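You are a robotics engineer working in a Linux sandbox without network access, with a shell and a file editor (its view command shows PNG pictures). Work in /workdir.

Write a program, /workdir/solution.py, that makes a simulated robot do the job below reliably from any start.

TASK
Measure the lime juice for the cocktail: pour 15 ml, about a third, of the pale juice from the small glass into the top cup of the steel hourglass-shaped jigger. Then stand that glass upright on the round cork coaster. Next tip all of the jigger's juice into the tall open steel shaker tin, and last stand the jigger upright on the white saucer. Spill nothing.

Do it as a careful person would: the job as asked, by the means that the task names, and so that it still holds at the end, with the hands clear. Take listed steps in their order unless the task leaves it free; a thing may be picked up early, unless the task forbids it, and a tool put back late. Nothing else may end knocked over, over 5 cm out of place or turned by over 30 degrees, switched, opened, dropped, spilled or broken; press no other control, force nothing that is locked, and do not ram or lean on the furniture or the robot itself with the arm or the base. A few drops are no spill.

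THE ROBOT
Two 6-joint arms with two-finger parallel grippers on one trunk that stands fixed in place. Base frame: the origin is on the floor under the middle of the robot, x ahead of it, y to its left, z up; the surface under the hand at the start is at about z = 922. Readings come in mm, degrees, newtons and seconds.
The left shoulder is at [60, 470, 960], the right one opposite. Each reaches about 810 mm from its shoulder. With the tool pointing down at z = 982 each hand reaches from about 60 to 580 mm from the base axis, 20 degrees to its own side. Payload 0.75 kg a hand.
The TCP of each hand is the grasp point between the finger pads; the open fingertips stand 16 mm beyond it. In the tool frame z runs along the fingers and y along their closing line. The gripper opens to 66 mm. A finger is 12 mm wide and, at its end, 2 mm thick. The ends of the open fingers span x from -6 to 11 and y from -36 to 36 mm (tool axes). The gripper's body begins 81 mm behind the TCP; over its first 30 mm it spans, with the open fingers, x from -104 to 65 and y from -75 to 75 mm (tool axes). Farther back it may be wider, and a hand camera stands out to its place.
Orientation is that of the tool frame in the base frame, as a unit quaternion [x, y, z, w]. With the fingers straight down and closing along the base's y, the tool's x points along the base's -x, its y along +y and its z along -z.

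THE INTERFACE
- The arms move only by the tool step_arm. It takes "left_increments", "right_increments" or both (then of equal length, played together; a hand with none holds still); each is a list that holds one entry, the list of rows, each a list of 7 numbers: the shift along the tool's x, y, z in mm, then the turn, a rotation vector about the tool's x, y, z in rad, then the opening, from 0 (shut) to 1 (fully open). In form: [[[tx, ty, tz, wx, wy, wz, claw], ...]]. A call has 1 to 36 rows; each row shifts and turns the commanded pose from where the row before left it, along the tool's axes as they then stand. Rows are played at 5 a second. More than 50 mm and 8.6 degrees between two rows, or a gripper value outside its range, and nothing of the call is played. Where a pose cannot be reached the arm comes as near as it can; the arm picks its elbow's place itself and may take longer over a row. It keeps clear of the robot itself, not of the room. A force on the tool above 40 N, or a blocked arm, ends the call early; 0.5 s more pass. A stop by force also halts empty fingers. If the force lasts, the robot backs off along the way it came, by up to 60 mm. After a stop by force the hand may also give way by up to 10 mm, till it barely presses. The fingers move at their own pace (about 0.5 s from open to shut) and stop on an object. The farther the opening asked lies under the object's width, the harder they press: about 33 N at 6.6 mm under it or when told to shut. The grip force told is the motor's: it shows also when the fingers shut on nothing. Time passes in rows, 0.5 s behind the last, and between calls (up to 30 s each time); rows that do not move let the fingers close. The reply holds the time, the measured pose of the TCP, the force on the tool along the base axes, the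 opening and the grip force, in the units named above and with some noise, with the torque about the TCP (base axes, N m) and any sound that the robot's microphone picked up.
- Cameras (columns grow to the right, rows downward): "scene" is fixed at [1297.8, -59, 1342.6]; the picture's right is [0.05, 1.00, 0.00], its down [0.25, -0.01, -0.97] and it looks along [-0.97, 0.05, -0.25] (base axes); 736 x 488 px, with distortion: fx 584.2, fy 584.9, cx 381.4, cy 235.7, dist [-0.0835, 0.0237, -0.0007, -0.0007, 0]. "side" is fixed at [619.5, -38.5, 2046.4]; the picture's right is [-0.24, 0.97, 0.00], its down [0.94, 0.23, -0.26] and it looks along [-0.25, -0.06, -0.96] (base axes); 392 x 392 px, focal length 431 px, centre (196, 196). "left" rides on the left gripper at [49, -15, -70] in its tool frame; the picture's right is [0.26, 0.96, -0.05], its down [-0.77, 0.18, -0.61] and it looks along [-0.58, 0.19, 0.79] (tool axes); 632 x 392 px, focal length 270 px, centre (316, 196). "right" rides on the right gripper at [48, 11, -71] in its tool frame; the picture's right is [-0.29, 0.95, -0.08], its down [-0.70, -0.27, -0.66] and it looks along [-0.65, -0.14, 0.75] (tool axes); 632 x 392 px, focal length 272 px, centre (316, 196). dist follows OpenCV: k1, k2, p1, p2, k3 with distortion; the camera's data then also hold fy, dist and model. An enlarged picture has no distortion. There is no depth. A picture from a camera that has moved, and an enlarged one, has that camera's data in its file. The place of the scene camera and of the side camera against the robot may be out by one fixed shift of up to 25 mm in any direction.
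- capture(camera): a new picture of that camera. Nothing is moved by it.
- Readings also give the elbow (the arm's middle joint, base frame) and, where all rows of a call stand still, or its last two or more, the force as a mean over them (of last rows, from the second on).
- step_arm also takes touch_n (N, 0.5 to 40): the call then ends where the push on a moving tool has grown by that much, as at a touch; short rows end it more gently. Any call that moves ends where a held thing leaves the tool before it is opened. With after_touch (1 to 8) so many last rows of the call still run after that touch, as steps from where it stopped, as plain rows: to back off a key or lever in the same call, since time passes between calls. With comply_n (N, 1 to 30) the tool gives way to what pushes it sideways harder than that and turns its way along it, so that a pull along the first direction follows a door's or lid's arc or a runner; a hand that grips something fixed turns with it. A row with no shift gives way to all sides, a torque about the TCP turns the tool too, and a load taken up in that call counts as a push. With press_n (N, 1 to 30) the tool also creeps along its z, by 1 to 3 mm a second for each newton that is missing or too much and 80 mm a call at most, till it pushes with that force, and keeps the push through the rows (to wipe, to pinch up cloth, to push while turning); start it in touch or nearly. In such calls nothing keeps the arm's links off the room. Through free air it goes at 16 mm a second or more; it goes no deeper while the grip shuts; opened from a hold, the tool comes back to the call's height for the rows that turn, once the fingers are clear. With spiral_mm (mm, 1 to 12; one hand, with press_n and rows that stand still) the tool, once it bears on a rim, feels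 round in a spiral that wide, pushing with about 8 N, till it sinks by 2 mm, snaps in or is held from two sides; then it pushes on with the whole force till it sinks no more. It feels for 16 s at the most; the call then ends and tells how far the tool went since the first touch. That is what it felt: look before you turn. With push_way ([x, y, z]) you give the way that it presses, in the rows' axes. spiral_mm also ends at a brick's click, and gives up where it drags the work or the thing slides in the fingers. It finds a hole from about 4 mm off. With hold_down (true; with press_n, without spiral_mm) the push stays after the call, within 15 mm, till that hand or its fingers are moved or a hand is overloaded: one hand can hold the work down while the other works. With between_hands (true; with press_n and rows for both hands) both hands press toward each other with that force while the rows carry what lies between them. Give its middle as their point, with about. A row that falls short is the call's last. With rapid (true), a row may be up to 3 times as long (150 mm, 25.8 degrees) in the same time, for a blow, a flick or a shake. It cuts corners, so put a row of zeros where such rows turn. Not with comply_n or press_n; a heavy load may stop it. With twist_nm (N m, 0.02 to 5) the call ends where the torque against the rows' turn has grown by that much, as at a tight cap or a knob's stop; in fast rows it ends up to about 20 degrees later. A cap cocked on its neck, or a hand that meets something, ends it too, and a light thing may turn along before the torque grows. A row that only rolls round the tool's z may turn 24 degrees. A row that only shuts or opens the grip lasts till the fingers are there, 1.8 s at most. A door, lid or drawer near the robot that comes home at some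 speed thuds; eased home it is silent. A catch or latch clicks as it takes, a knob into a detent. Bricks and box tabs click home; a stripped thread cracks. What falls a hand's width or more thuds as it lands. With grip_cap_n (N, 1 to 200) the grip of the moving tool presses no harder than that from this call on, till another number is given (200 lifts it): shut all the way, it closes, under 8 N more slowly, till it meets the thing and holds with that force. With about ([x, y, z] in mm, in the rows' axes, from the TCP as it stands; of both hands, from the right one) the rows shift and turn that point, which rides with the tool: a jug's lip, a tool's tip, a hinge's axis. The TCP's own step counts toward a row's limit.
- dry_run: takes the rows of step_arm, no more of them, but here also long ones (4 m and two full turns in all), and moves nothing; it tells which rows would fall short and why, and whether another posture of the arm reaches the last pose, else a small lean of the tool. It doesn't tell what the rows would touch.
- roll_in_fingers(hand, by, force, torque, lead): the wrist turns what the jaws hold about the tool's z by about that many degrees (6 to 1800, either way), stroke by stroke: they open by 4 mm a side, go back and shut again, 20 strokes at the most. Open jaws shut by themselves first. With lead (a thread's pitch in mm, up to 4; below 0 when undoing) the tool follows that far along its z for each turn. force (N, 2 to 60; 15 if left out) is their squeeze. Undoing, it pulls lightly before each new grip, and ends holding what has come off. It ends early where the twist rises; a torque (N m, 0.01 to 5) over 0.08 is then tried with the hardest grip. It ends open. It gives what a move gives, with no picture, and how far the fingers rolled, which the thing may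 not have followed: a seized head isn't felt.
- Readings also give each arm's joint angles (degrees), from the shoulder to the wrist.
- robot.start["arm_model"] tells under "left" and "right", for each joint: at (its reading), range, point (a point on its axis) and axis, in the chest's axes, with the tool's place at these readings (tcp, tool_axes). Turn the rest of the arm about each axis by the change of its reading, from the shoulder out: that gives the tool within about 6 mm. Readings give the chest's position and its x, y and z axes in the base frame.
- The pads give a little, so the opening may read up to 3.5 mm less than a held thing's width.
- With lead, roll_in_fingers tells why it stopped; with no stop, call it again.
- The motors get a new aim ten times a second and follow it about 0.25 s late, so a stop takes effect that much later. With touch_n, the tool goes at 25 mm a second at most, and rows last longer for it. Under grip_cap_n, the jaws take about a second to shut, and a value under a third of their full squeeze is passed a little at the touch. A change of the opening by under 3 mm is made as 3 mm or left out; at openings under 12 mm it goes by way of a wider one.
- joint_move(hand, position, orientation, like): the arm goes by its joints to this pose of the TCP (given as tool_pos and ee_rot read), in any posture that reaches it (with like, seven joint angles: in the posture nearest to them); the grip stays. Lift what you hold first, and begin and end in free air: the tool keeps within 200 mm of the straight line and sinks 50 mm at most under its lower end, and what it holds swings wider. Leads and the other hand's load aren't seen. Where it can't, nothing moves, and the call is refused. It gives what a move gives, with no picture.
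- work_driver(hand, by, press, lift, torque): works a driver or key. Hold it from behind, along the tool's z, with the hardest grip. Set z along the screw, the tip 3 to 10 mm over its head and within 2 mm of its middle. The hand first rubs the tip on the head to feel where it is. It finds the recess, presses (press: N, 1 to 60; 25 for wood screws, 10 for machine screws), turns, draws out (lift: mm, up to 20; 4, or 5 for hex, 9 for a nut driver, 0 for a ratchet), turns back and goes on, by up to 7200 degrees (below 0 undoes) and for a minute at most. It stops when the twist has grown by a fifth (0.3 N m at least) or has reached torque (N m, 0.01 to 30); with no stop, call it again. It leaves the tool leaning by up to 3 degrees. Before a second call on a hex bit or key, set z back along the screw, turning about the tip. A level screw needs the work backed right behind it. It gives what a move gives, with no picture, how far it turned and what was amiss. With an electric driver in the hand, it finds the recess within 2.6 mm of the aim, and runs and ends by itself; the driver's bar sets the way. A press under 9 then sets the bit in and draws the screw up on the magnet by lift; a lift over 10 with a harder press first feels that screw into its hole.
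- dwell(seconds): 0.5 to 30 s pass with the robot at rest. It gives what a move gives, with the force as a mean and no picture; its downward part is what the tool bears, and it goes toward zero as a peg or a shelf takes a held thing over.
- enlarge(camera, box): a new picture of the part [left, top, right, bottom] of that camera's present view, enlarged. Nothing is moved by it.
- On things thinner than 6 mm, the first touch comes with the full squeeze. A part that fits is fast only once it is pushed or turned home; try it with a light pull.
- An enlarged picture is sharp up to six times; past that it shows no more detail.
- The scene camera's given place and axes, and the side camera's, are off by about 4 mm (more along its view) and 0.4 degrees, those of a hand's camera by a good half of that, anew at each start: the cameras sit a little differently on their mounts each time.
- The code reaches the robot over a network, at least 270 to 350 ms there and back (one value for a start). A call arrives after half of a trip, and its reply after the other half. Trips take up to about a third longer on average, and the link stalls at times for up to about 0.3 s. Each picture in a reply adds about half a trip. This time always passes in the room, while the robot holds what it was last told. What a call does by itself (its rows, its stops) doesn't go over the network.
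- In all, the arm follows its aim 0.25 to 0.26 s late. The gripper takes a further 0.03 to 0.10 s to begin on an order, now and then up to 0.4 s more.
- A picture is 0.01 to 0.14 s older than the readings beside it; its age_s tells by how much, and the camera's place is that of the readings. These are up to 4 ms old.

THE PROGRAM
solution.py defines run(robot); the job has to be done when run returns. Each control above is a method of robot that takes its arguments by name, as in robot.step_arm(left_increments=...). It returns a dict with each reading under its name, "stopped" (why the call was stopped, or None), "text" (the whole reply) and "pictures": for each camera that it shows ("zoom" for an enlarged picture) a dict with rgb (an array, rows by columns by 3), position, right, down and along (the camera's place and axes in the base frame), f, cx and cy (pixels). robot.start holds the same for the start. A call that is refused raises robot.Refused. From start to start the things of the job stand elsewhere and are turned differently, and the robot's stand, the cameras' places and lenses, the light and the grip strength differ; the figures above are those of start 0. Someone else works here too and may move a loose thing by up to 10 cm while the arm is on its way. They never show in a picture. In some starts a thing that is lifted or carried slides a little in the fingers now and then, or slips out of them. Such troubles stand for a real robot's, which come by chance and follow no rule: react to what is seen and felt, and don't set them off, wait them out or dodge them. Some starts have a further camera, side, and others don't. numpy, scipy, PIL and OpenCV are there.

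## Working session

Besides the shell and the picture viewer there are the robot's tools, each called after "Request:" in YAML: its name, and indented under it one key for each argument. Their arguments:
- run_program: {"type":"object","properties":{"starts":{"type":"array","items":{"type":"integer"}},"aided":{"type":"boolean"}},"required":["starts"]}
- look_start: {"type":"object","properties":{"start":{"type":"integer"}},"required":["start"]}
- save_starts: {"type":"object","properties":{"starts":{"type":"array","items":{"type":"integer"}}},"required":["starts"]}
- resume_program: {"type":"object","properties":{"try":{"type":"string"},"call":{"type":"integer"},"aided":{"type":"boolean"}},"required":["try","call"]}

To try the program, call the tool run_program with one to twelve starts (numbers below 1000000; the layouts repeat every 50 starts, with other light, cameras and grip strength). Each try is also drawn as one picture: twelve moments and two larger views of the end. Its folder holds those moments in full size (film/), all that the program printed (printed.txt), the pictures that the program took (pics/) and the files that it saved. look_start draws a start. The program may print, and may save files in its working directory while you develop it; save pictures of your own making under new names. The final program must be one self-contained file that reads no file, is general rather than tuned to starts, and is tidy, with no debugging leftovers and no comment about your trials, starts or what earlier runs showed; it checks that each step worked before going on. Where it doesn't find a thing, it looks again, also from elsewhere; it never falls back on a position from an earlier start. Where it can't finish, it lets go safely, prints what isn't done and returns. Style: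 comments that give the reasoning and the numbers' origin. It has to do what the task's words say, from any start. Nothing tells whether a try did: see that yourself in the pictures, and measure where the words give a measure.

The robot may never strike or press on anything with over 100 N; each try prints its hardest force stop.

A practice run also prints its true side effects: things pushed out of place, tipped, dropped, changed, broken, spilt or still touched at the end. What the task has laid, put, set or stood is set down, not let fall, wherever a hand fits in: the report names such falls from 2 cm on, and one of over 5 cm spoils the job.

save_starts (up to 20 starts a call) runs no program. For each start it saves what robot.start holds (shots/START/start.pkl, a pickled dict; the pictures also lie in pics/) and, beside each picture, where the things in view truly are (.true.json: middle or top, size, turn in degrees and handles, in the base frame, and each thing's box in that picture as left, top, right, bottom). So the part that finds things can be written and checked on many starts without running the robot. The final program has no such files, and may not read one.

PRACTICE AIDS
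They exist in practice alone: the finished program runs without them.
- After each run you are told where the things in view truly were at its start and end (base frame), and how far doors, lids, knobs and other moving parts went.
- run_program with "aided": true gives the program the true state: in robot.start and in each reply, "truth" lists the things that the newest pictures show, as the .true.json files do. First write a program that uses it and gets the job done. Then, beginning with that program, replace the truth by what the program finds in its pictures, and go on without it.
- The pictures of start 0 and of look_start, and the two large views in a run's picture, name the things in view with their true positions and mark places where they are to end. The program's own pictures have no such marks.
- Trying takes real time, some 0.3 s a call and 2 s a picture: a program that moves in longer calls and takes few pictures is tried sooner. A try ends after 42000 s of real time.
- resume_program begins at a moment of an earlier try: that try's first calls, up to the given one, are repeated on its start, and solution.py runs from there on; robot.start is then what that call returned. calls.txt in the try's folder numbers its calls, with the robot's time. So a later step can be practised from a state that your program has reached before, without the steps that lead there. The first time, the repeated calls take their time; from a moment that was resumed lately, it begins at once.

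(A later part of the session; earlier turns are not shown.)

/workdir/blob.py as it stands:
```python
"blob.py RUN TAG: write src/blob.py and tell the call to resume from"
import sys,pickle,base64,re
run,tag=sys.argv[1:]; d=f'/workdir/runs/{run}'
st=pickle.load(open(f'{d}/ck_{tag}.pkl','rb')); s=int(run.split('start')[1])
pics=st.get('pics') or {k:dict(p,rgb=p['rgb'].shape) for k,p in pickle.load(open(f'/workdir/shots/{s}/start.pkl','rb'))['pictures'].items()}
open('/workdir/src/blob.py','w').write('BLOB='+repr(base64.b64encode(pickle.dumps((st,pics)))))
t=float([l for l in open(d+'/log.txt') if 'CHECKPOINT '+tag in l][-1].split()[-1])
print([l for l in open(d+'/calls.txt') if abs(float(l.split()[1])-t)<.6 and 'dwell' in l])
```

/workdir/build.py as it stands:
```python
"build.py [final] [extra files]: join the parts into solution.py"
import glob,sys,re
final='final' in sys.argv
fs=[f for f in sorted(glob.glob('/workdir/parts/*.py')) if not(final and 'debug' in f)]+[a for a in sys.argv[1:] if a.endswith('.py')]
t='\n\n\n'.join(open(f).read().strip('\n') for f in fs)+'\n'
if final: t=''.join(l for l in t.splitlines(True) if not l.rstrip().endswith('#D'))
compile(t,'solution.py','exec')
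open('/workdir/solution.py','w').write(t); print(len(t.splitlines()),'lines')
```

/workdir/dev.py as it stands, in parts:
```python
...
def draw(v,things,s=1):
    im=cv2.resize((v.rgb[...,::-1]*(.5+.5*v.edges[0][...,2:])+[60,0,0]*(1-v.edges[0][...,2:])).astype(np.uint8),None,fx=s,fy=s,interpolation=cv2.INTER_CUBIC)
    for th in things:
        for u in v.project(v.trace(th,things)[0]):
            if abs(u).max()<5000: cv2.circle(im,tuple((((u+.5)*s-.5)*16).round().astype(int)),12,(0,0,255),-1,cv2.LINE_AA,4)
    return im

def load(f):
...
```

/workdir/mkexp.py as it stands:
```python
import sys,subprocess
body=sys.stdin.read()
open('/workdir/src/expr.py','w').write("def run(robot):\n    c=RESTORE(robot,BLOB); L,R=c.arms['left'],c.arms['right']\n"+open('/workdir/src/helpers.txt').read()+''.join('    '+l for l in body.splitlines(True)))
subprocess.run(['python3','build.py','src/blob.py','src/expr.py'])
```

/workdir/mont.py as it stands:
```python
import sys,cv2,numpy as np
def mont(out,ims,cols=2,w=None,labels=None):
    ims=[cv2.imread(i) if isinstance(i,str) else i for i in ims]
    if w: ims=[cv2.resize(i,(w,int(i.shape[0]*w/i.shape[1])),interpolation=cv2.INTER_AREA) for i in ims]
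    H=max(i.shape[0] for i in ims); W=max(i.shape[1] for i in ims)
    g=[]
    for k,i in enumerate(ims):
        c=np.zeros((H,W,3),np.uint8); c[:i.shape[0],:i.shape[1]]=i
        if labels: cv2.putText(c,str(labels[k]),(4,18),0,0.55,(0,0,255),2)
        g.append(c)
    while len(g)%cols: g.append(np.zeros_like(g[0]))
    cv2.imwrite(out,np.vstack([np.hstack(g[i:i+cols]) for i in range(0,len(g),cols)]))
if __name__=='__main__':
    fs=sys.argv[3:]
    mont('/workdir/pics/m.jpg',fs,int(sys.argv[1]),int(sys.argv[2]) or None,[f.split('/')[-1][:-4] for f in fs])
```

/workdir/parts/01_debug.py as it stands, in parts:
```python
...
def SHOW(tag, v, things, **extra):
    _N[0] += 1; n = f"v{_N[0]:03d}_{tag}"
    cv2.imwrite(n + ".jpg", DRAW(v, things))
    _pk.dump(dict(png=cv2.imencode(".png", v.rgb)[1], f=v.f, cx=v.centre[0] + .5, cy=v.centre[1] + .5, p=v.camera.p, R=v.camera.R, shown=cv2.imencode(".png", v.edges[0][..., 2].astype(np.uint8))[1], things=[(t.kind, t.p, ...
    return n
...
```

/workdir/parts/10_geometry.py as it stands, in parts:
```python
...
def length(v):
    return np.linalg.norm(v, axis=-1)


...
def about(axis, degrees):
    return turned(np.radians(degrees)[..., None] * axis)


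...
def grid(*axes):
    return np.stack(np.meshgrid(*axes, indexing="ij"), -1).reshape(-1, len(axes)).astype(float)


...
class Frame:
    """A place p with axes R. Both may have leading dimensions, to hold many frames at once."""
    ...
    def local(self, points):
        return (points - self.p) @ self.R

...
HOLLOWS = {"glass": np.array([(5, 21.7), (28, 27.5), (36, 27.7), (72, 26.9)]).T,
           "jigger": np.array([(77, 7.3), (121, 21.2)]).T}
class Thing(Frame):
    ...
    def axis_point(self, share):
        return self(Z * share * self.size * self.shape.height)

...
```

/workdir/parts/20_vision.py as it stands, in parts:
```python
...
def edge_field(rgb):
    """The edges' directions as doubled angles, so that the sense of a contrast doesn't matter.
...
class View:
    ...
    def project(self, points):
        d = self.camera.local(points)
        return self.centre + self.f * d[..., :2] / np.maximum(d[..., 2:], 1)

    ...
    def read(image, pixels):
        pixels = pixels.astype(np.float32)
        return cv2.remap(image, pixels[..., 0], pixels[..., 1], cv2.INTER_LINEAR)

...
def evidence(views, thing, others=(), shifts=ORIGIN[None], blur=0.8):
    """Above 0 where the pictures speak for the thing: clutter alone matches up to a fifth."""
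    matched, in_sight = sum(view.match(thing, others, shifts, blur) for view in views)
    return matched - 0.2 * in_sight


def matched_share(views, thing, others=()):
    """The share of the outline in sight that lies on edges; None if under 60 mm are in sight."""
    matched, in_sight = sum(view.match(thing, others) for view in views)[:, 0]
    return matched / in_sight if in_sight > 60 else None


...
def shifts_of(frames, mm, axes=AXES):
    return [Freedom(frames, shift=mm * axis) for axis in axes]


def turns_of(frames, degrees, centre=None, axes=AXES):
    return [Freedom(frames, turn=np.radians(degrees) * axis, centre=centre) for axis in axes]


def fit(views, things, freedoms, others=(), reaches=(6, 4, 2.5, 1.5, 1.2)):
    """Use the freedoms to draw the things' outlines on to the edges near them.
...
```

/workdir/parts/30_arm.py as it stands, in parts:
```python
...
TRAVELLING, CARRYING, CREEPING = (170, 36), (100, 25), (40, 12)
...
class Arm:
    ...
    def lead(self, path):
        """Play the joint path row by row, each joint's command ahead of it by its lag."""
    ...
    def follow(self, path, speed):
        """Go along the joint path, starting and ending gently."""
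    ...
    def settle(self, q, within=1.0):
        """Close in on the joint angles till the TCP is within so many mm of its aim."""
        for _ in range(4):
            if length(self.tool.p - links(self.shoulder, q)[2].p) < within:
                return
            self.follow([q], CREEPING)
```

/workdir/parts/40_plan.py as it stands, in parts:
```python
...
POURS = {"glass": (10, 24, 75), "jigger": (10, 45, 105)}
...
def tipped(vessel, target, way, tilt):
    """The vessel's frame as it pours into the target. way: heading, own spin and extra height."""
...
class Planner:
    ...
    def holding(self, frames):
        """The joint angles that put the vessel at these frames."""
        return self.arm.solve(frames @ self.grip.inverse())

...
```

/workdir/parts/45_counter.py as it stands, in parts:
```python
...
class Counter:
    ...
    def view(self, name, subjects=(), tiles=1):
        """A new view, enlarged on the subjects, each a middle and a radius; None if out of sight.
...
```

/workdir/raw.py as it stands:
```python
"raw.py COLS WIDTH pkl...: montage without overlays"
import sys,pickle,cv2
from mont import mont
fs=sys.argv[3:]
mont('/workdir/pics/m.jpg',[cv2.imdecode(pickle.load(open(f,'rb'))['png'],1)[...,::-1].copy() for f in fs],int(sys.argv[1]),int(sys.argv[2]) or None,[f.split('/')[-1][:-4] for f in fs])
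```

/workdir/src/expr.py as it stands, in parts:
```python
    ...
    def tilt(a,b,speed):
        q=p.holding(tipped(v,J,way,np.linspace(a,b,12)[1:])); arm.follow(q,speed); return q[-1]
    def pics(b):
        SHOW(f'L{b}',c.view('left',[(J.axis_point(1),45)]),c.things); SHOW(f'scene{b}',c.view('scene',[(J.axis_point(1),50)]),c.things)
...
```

```bash
cd /workdir; R=$(ls -d runs/* | tail -1); cat $R/log.txt | cut -c1-250; python3 raw.py 5 310 $R/v*_L*.pkl $R/v*_scene*.pkl; cp pics/m.jpg pics/m2.jpg
(cat src/pourexp.txt; cat <<'EOF'
POURS['glass']=(8,18,75)
tilt(45,49,(30,6)); pics(49)
q=p.holding(tipped(v,J,way,np.array([55,61,66,70.]))); arm.lead(q); SHOW('scene70',c.view('scene',[(J.axis_point(1),50)]),c.things);SHOW(f'L70',c.view('left',[(J.axis_point(1),45)]),c.things)
q=p.holding(tipped(v,J,way,np.array([64,58,52,48.]))); arm.lead(q); pics(48)
EOF
) | python3 mkexp.py
```

```text
[0] 58 truth [{'centre': [385.0, -55.0, 1074.0], 'size': [59.0, 58.0, 72.0], 'yaw': 50.0, 'tilt': 58, 'foot_top_z': [1027.0, 1122.0]}] mine [ 371.4  -62.7 1068.8] 57.90
[1] 62 truth [{'centre': [386.0, -55.0, 1074.0], 'size': [59.0, 58.0, 72.0], 'yaw': 50.0, 'tilt': 61, 'foot_top_z': [1028.0, 1121.0]}] mine [ 372.4  -62.6 1068.7] 61.62
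[1] 64 truth [{'centre': [386.0, -56.0, 1077.0], 'size': [59.0, 58.0, 72.0], 'yaw': 50.0, 'tilt': 64, 'foot_top_z': [1031.0, 1123.0]}] mine [ 371.6  -63.4 1070.7] 64.31
[1] 66 truth [{'centre': [388.0, -56.0, 1078.0], 'size': [59.0, 58.0, 72.0], 'yaw': 49.0, 'tilt': 66, 'foot_top_z': [1033.0, 1124.0]}] mine [ 373.5  -62.8 1072.3] 65.77
1061 lines
```

Request:
resume_program:
  try: "011_start23"
  call: 53
  aided: true

```text
start 23: the program ran to its end; ended at 139 s after 9 calls; force stops 0; side effects: lime glass tipped; spilled 4 ml or g; lime glass is still touched; something was spilt; picture: runs/014_start23/film.png
truly, at the start (base frame, mm): lime juice glass middle [313.0, -108.0, 965.0], turned 48.0 degrees; jigger middle [425.0, -93.0, 990.0], turned -36.0 degrees; coaster top [358.0, 109.0, 935.0], turned 122.0 degrees; shaker tin middle [561.0, -136.0, 1012.0], turned -158.0 degrees; salt saucer top [544.0, 4.0, 936.0], turned 78.0 degrees; garnish board middle [328.0, 452.0, 952.0], turned 101.0 degrees; egg middle [380.0, 445.0, 965.0], turned -41.0 degrees; terracotta dish middle [454.0, 419.0, 965.0], turned 99.0 degrees; mezcal bottle middle [513.0, -371.0, 1104.0], turned 145.0 degrees; bottle pourer middle [513.0, -371.0, 1302.0], turned 145.0 degrees; lime wheel middle [426.0, 579.0, 947.0], turned 124.0 degrees; orange liqueur bottle middle [379.0, -233.0, 1038.0], turned 82.0 degrees; cutting board middle [492.0, 494.0, 937.0], turned 100.0 degrees; ice cube middle [358.0, -727.0, 1018.0], turned 119.0 degrees; lime wheel middle [483.0, 588.0, 947.0], turned 99.0 degrees; martini glass middle [466.0, 260.0, 1012.0], turned 23.0 degrees
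truly, at the end (base frame, mm): lime juice glass middle [381.0, -52.0, 1074.0], turned 52.0 degrees; jigger middle [425.0, -93.0, 990.0], turned -36.0 degrees; coaster top [358.0, 109.0, 935.0], turned 122.0 degrees; shaker tin middle [561.0, -136.0, 1012.0], turned -158.0 degrees; salt saucer top [544.0, 4.0, 936.0], turned 78.0 degrees; orange liqueur bottle middle [379.0, -233.0, 1038.0], turned 82.0 degrees; saucer middle [544.0, 4.0, 939.0], turned 78.0 degrees; coaster middle [358.0, 109.0, 932.0], turned 122.0 degrees; shaker cap middle [581.0, 147.0, 1015.0], turned 98.0 degrees; martini glass middle [466.0, 260.0, 1012.0], turned 23.0 degrees; shaker strainer top middle [581.0, 146.0, 967.0], turned 100.0 degrees; bottle cap middle [326.0, 233.0, 941.0], turned 130.0 degrees; martini glass middle [607.0, 316.0, 1012.0], turned -60.0 degrees; mezcal bottle middle [513.0, -371.0, 1104.0], turned 145.0 degrees; terracotta dish middle [454.0, 419.0, 965.0], turned 99.0 degrees; bottle pourer middle [513.0, -371.0, 1302.0], turned 145.0 degrees
```

```bash
cd /workdir; R=$(ls -d runs/* | tail -1); tail -9 $R/calls.txt; python3 raw.py 3 420 $R/v*_L*.pkl $R/v*_scene*.pkl
```

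```text
54 131.5 s step_arm
55 131.9 s enlarge
56 132.4 s enlarge
57 134.6 s step_arm
58 134.9 s enlarge
59 135.5 s enlarge
60 137.6 s step_arm
61 138.1 s enlarge
62 138.7 s enlarge
```

View /workdir/pics/m2.jpg

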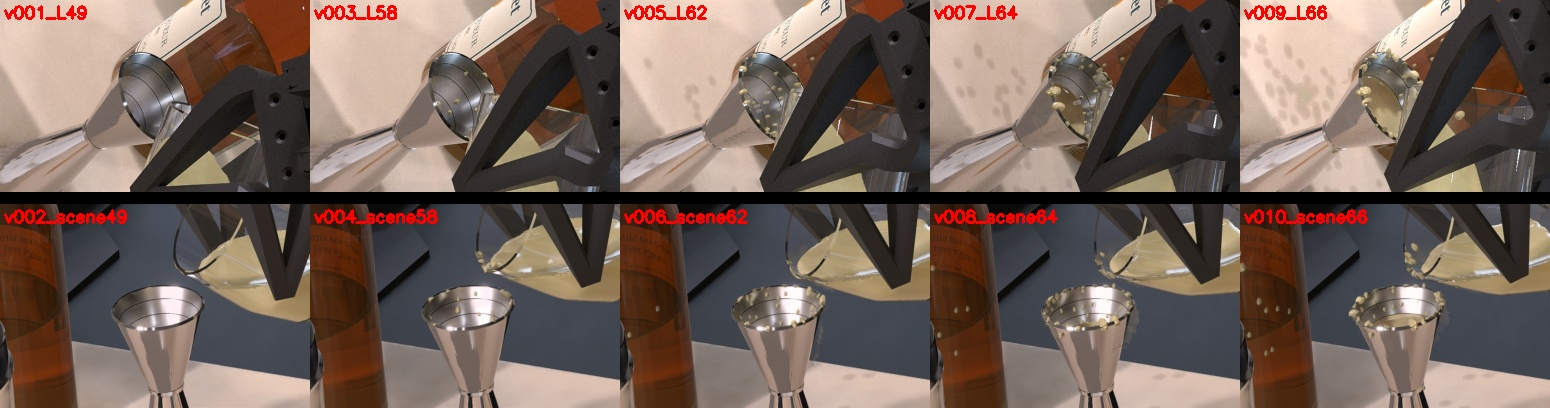

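View /workdir/pics/m.jpg

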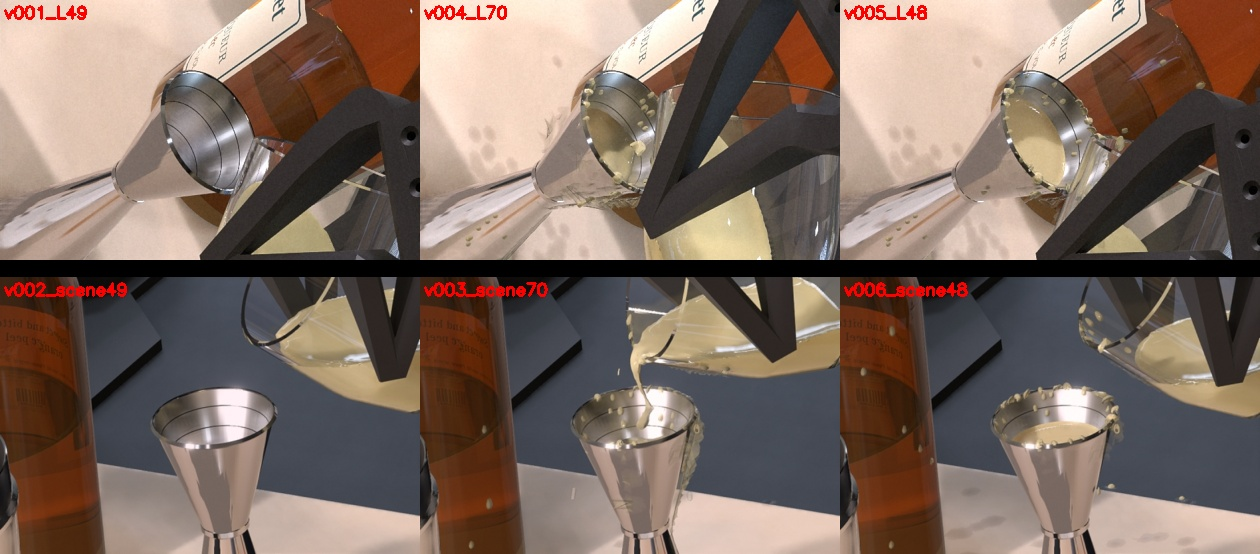

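```bash
cd /workdir && python3 raw.py 2 736 runs/014_start23/v003_scene70.pkl runs/012_start23/v004_scene62.pkl runs/012_start23/v006_scene62b.pkl runs/013_start23/v006_scene62.pkl; cat runs/014_start23/printed.txt | head; ls runs/014_start23 runs/014_start23/film
```

```text
runs/014_start23:
calls.txt
film
film.png
moves.txt
pics
printed.txt
solution.py
v001_L49.jpg
v001_L49.pkl
v002_scene49.jpg
v002_scene49.pkl
v003_scene70.jpg
v003_scene70.pkl
v004_L70.jpg
v004_L70.pkl
v005_L48.jpg
v005_L48.pkl
v006_scene48.jpg
v006_scene48.pkl

runs/014_start23/film:
00_127s.png
01_127s.png
02_127s.png
03_135s.png
04_135s.png
05_135s.png
06_135s.png
07_135s.png
08_135s.png
09_139s.png
10_139s.png
11_139s.png
```

View /workdir/pics/m.jpg

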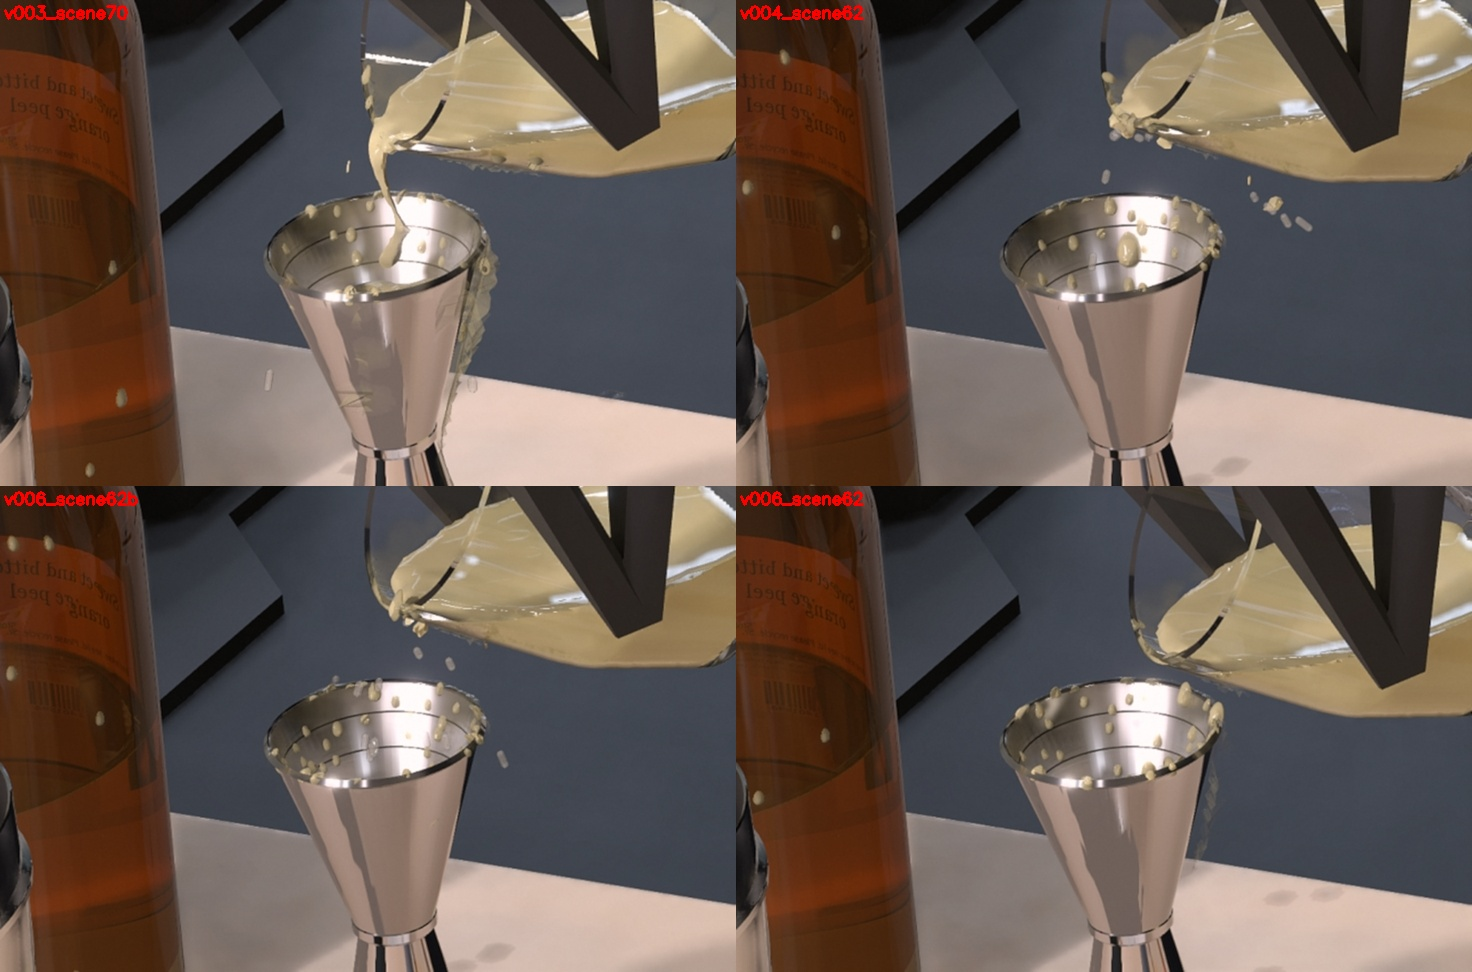

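```bash
cd /workdir && (cat src/pourexp.txt; cat <<'EOF'
POURS['glass']=(6,27,75); way[2]=-8
arm.settle(tilt(45,49,(30,6))); pics(49)
q=p.holding(tipped(v,J,way,np.array([54,61,68,75,75,75,68,61,54,48.]))); arm.lead(q); pics(48)
EOF
) | python3 mkexp.py
```

```text
1060 lines
```

Request:
resume_program:
  try: "011_start23"
  call: 53
  aided: true

```text
start 23: the program ran to its end; ended at 139 s after 7 calls; force stops 0; side effects: lime glass tipped; spilled 4 ml or g; lime glass is still touched; something was spilt; picture: runs/015_start23/film.png
truly, at the start (base frame, mm): lime juice glass middle [313.0, -108.0, 965.0], turned 48.0 degrees; jigger middle [425.0, -93.0, 990.0], turned -36.0 degrees; coaster top [358.0, 109.0, 935.0], turned 122.0 degrees; shaker tin middle [561.0, -136.0, 1012.0], turned -158.0 degrees; salt saucer top [544.0, 4.0, 936.0], turned 78.0 degrees; garnish board middle [328.0, 452.0, 952.0], turned 101.0 degrees; egg middle [380.0, 445.0, 965.0], turned -41.0 degrees; terracotta dish middle [454.0, 419.0, 965.0], turned 99.0 degrees; mezcal bottle middle [513.0, -371.0, 1104.0], turned 145.0 degrees; bottle pourer middle [513.0, -371.0, 1302.0], turned 145.0 degrees; lime wheel middle [426.0, 579.0, 947.0], turned 124.0 degrees; orange liqueur bottle middle [379.0, -233.0, 1038.0], turned 82.0 degrees; cutting board middle [492.0, 494.0, 937.0], turned 100.0 degrees; ice cube middle [358.0, -727.0, 1018.0], turned 119.0 degrees; lime wheel middle [483.0, 588.0, 947.0], turned 99.0 degrees; martini glass middle [466.0, 260.0, 1012.0], turned 23.0 degrees
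truly, at the end (base frame, mm): lime juice glass middle [387.0, -58.0, 1070.0], turned 51.0 degrees; jigger middle [425.0, -93.0, 990.0], turned -36.0 degrees; coaster top [358.0, 109.0, 935.0], turned 122.0 degrees; shaker tin middle [561.0, -136.0, 1012.0], turned -158.0 degrees; salt saucer top [544.0, 4.0, 936.0], turned 78.0 degrees; orange liqueur bottle middle [379.0, -233.0, 1038.0], turned 82.0 degrees; saucer middle [544.0, 4.0, 939.0], turned 78.0 degrees; shaker cap middle [581.0, 147.0, 1015.0], turned 98.0 degrees; coaster middle [358.0, 109.0, 932.0], turned 122.0 degrees; martini glass middle [466.0, 260.0, 1012.0], turned 23.0 degrees; shaker strainer top middle [581.0, 146.0, 967.0], turned 100.0 degrees; bottle cap middle [326.0, 233.0, 941.0], turned 130.0 degrees; martini glass middle [607.0, 316.0, 1012.0], turned -60.0 degrees; mezcal bottle middle [513.0, -371.0, 1104.0], turned 145.0 degrees; terracotta dish middle [454.0, 419.0, 965.0], turned 99.0 degrees; bottle pourer middle [513.0, -371.0, 1302.0], turned 145.0 degrees
```

```bash
cd /workdir; R=$(ls -d runs/* | tail -1); tail -4 $R/calls.txt; python3 raw.py 2 600 $R/v*_L48.pkl $R/v*_scene48.pkl
```

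```text
57 134.5 s enlarge
58 137.9 s step_arm
59 138.2 s enlarge
60 138.8 s enlarge
```

View /workdir/pics/m.jpg

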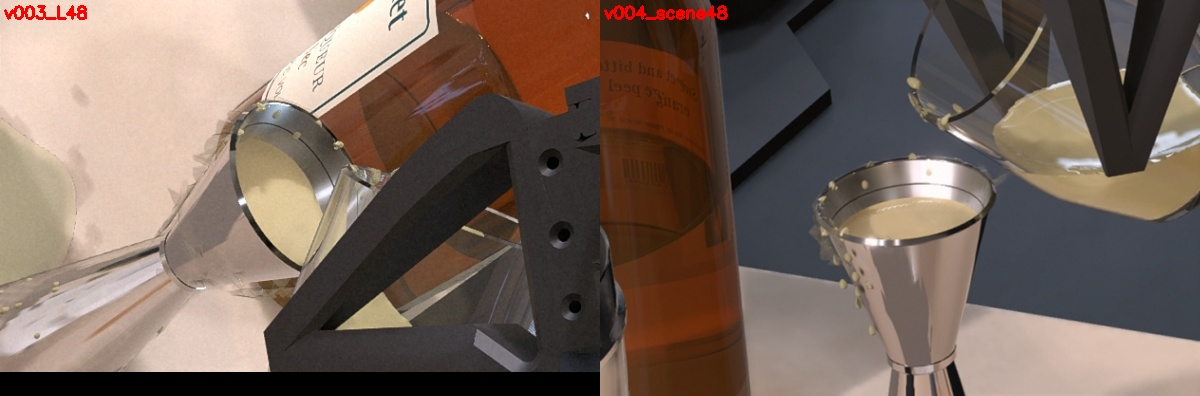

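```bash
cd /workdir && cat >> src/pourexp.txt <<'EOF'
def lipped(t,inset,gap):
    t=np.array(t,float); r=np.radians(t); h=gap/np.sin(r)+inset/np.tan(r)+way[2]
    rim=Frame(J.axis_point(1),about(Z,way[0]))
    return p.holding(rim@Frame(X*(inset-22+0*h)[...,None]+h[...,None]*Z,about(Y,t))@Frame(-v.size*np.array([28.4,0,72]),about(Z,way[1])))
EOF
(cat src/pourexp.txt; cat <<'EOF'
way[2]=-8
q=lipped(49,15,7); arm.follow([q],CREEPING); arm.settle(q); pics(49)
arm.lead(lipped([55,63,71,74,74,66,58,50,47.],15,7)); pics(48)
EOF
) | python3 mkexp.py
```

```text
1064 lines
```

Request:
resume_program:
  try: "011_start23"
  call: 53
  aided: true

```text
start 23: the program ran to its end; ended at 138 s after 7 calls; force stops 0; side effects: lime glass tipped; lime glass is still touched; picture: runs/016_start23/film.png
truly, at the start (base frame, mm): lime juice glass middle [313.0, -108.0, 965.0], turned 48.0 degrees; jigger middle [425.0, -93.0, 990.0], turned -36.0 degrees; coaster top [358.0, 109.0, 935.0], turned 122.0 degrees; shaker tin middle [561.0, -136.0, 1012.0], turned -158.0 degrees; salt saucer top [544.0, 4.0, 936.0], turned 78.0 degrees; garnish board middle [328.0, 452.0, 952.0], turned 101.0 degrees; egg middle [380.0, 445.0, 965.0], turned -41.0 degrees; terracotta dish middle [454.0, 419.0, 965.0], turned 99.0 degrees; mezcal bottle middle [513.0, -371.0, 1104.0], turned 145.0 degrees; bottle pourer middle [513.0, -371.0, 1302.0], turned 145.0 degrees; lime wheel middle [426.0, 579.0, 947.0], turned 124.0 degrees; orange liqueur bottle middle [379.0, -233.0, 1038.0], turned 82.0 degrees; cutting board middle [492.0, 494.0, 937.0], turned 100.0 degrees; ice cube middle [358.0, -727.0, 1018.0], turned 119.0 degrees; lime wheel middle [483.0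, 588.0, 947.0], turned 99.0 degrees; martini glass middle [466.0, 260.0, 1012.0], turned 23.0 degrees
truly, at the end (base frame, mm): lime juice glass middle [387.0, -56.0, 1069.0], turned 52.0 degrees; jigger middle [425.0, -93.0, 990.0], turned -36.0 degrees; coaster top [358.0, 109.0, 935.0], turned 122.0 degrees; shaker tin middle [561.0, -136.0, 1012.0], turned -158.0 degrees; salt saucer top [544.0, 4.0, 936.0], turned 78.0 degrees; orange liqueur bottle middle [379.0, -233.0, 1038.0], turned 82.0 degrees; saucer middle [544.0, 4.0, 939.0], turned 78.0 degrees; coaster middle [358.0, 109.0, 932.0], turned 122.0 degrees; shaker cap middle [581.0, 147.0, 1015.0], turned 98.0 degrees; martini glass middle [466.0, 260.0, 1012.0], turned 23.0 degrees; shaker strainer top middle [581.0, 146.0, 967.0], turned 100.0 degrees; bottle cap middle [326.0, 233.0, 941.0], turned 130.0 degrees; martini glass middle [607.0, 316.0, 1012.0], turned -60.0 degrees; mezcal bottle middle [513.0, -371.0, 1104.0], turned 145.0 degrees; terracotta dish middle [454.0, 419.0, 965.0], turned 99.0 degrees; bottle pourer middle [513.0, -371.0, 1302.0], turned 145.0 degrees
```

```bash
cd /workdir; R=$(ls -d runs/* | tail -1); tail -4 $R/calls.txt; python3 raw.py 2 600 $R/v*_L48.pkl $R/v*_scene48.pkl
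```

```text
57 133.8 s enlarge
58 136.9 s step_arm
59 137.3 s enlarge
60 137.9 s enlarge
```

View /workdir/pics/m.jpg

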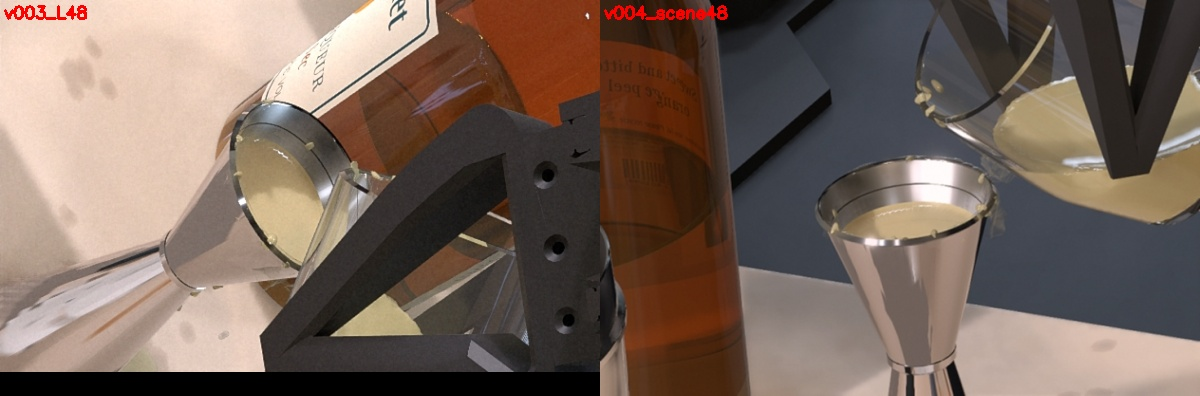

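```bash
cd /workdir && cat > t9.py <<'EOF'
from dev import *
ims=[]
for f in ['runs/014_start23/v001_L49.pkl','runs/014_start23/v005_L48.pkl','runs/015_start23/v003_L48.pkl','runs/016_start23/v003_L48.pkl','runs/014_start23/v002_scene49.pkl','runs/016_start23/v004_scene48.pkl']:
    v=load(f); J=v.D['jigger']; J.size=1.005
    fit([v],[J],shifts_of([J],4),reaches=(8,6,4,2,1,.7,.5))
    e=J.local(v.camera.p); a0=np.arctan2(-e[1],-e[0])
    zs=np.arange(123,85,-.125); an=a0+np.radians(np.arange(-90,90,.75))
    r=np.interp(zs,*HOLLOWS['jigger'])
    P=np.stack([r[:,None]*np.cos(an),r[:,None]*np.sin(an),zs[:,None]+0*an],-1)
    im=v.read(v.rgb,v.project(J(P*J.size))); ims.append(im[...,::-1].copy())
    g=np.log(im.mean(2)+5); d=np.median((g[6:]+g[:-6])[:,80:160]/2-g[3:-3,80:160],1)
    print(f[5:],length(e),np.degrees(np.arctan2(e[2]-121,length(e[:2]))).round(),[(float(zs[i+3]),round(float(d[i]),2)) for i in range(1,len(d)-1) if d[i]>.12 and d[i]>=d[i-1] and d[i]>d[i+1]])
mont('pics/m.jpg',ims,6)
EOF
python3 t9.py
```

```text
014_start23/v001_L49.pkl 419.2282404847255 38.0 [(121.75, 0.96), (115.125, 0.71), (108.125, 0.72), (98.375, 0.6), (92.875, 0.16)]
014_start23/v005_L48.pkl 428.0076799225761 38.0 [(114.5, 0.59), (91.625, 0.15), (90.5, 0.18)]
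015_start23/v003_L48.pkl 425.3535451374136 38.0 [(120.875, 0.19), (114.25, 0.57), (109.375, 0.14), (91.5, 0.21), (90.5, 0.17)]
016_start23/v003_L48.pkl 424.1251785940229 38.0 [(120.75, 0.83), (114.25, 0.48), (91.625, 0.2), (90.625, 0.17)]
014_start23/v002_scene49.pkl 1005.2478816016552 28.0 [(120.875, 0.44), (114.375, 0.52), (107.125, 0.5)]
016_start23/v004_scene48.pkl 999.3743351526515 28.0 [(120.625, 0.3), (114.25, 0.44)]
```

View /workdir/pics/m.jpg

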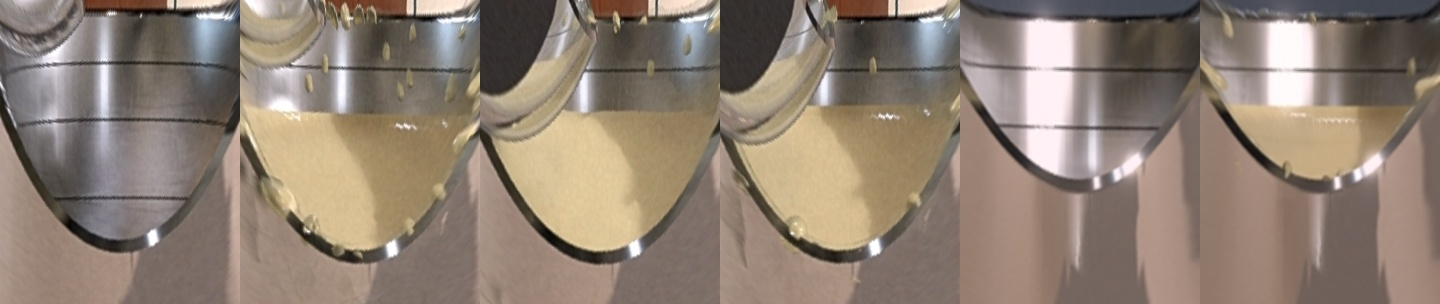

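```bash
cd /workdir && R=runs/010_start23; python3 mont.py 3 520 $R/v*_{over,pre2,at,lift,above,left,obs}.jpg
```

```text
(no output)
```

View /workdir/pics/m.jpg

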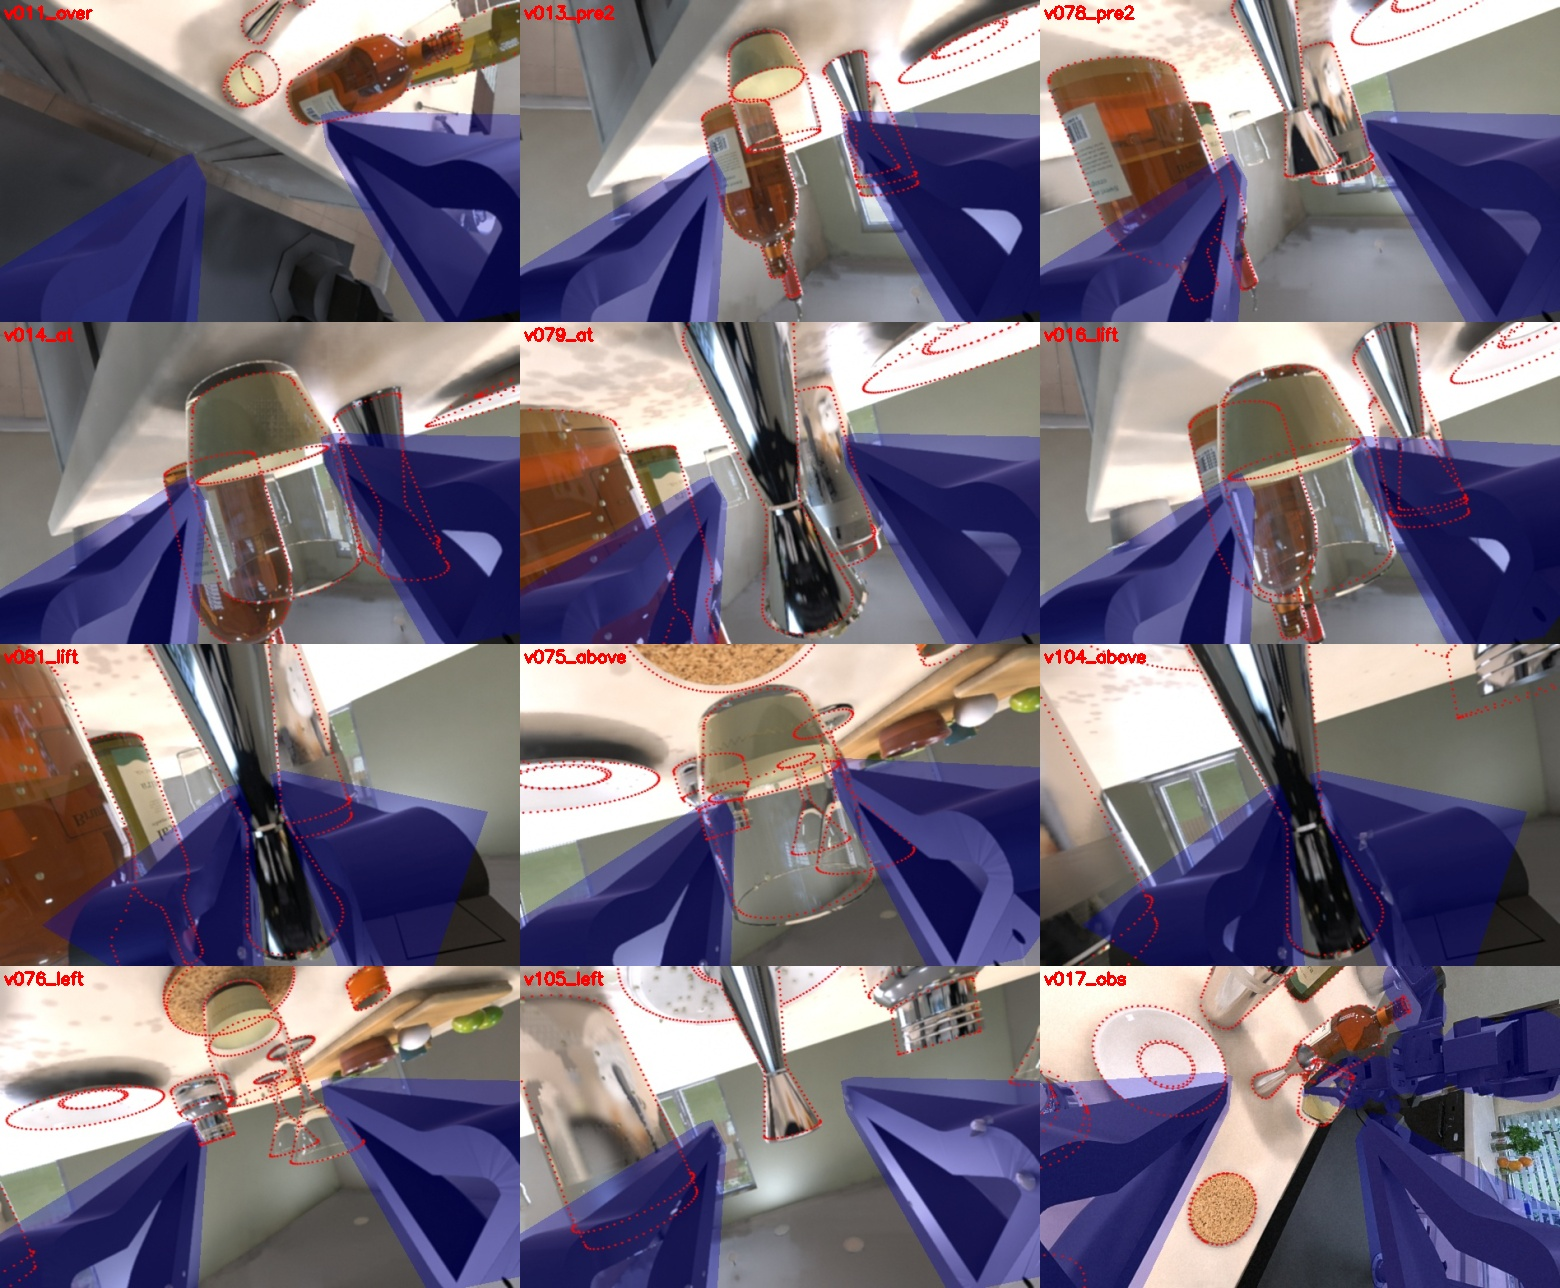

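```bash
cd /workdir && cat > t10.py <<'EOF'
from dev import *
ims=[]
for n,k in [('shut','glass'),('lift','glass'),('above','glass'),('R50','glass'),('shut','jigger'),('above','jigger')]:
    fs=sorted(glob.glob(f'runs/010_start23/v*_{n}.pkl')); v=load(fs[0 if k=='glass' else -1]); J=v.D[k]; J.size=1.005; J.level=None
    v.edges={0:edge_field(v.rgb)}
    sh=grid(*[np.arange(-8,8.1,1)]*3); p0=J.p.copy()
    J.p=J.p+sh[evidence([v],J,(),sh,2.0).argmax()]
    fit([v],[J],shifts_of([J],2)+turns_of([J],2,J.axis_point(.6)),reaches=(2,1.5,1,1))
    print(n,k,J.p-p0,np.degrees(J.R[:2,2]),matched_share([v],J))
    J.level=None
    ims.append(draw(v,[J],2)[:,380:900])
mont('pics/m.jpg',ims,3)
EOF
python3 t10.py
```

```text
shut glass [-5.9  1.2 -1.5] [ 1.  -0.4] 0.4986048444733085
lift glass [-3.3  3.   1.3] [ 0.1 -0.3] 0.506496094712124
above glass [-4.3 -1.9  1. ] [ 1.7 -1.2] 0.5615327695162206
R50 glass [ 0.4 -1.5  3.1] [ 32.4 -30.7] 0.5004127522023322
shut jigger [-4.1  2.1 -5.6] [-1.1  1.4] 0.3553520887403155
above jigger [-4.2  0.4 -5.6] [-1.3 -0.1] 0.5059053612039033
```

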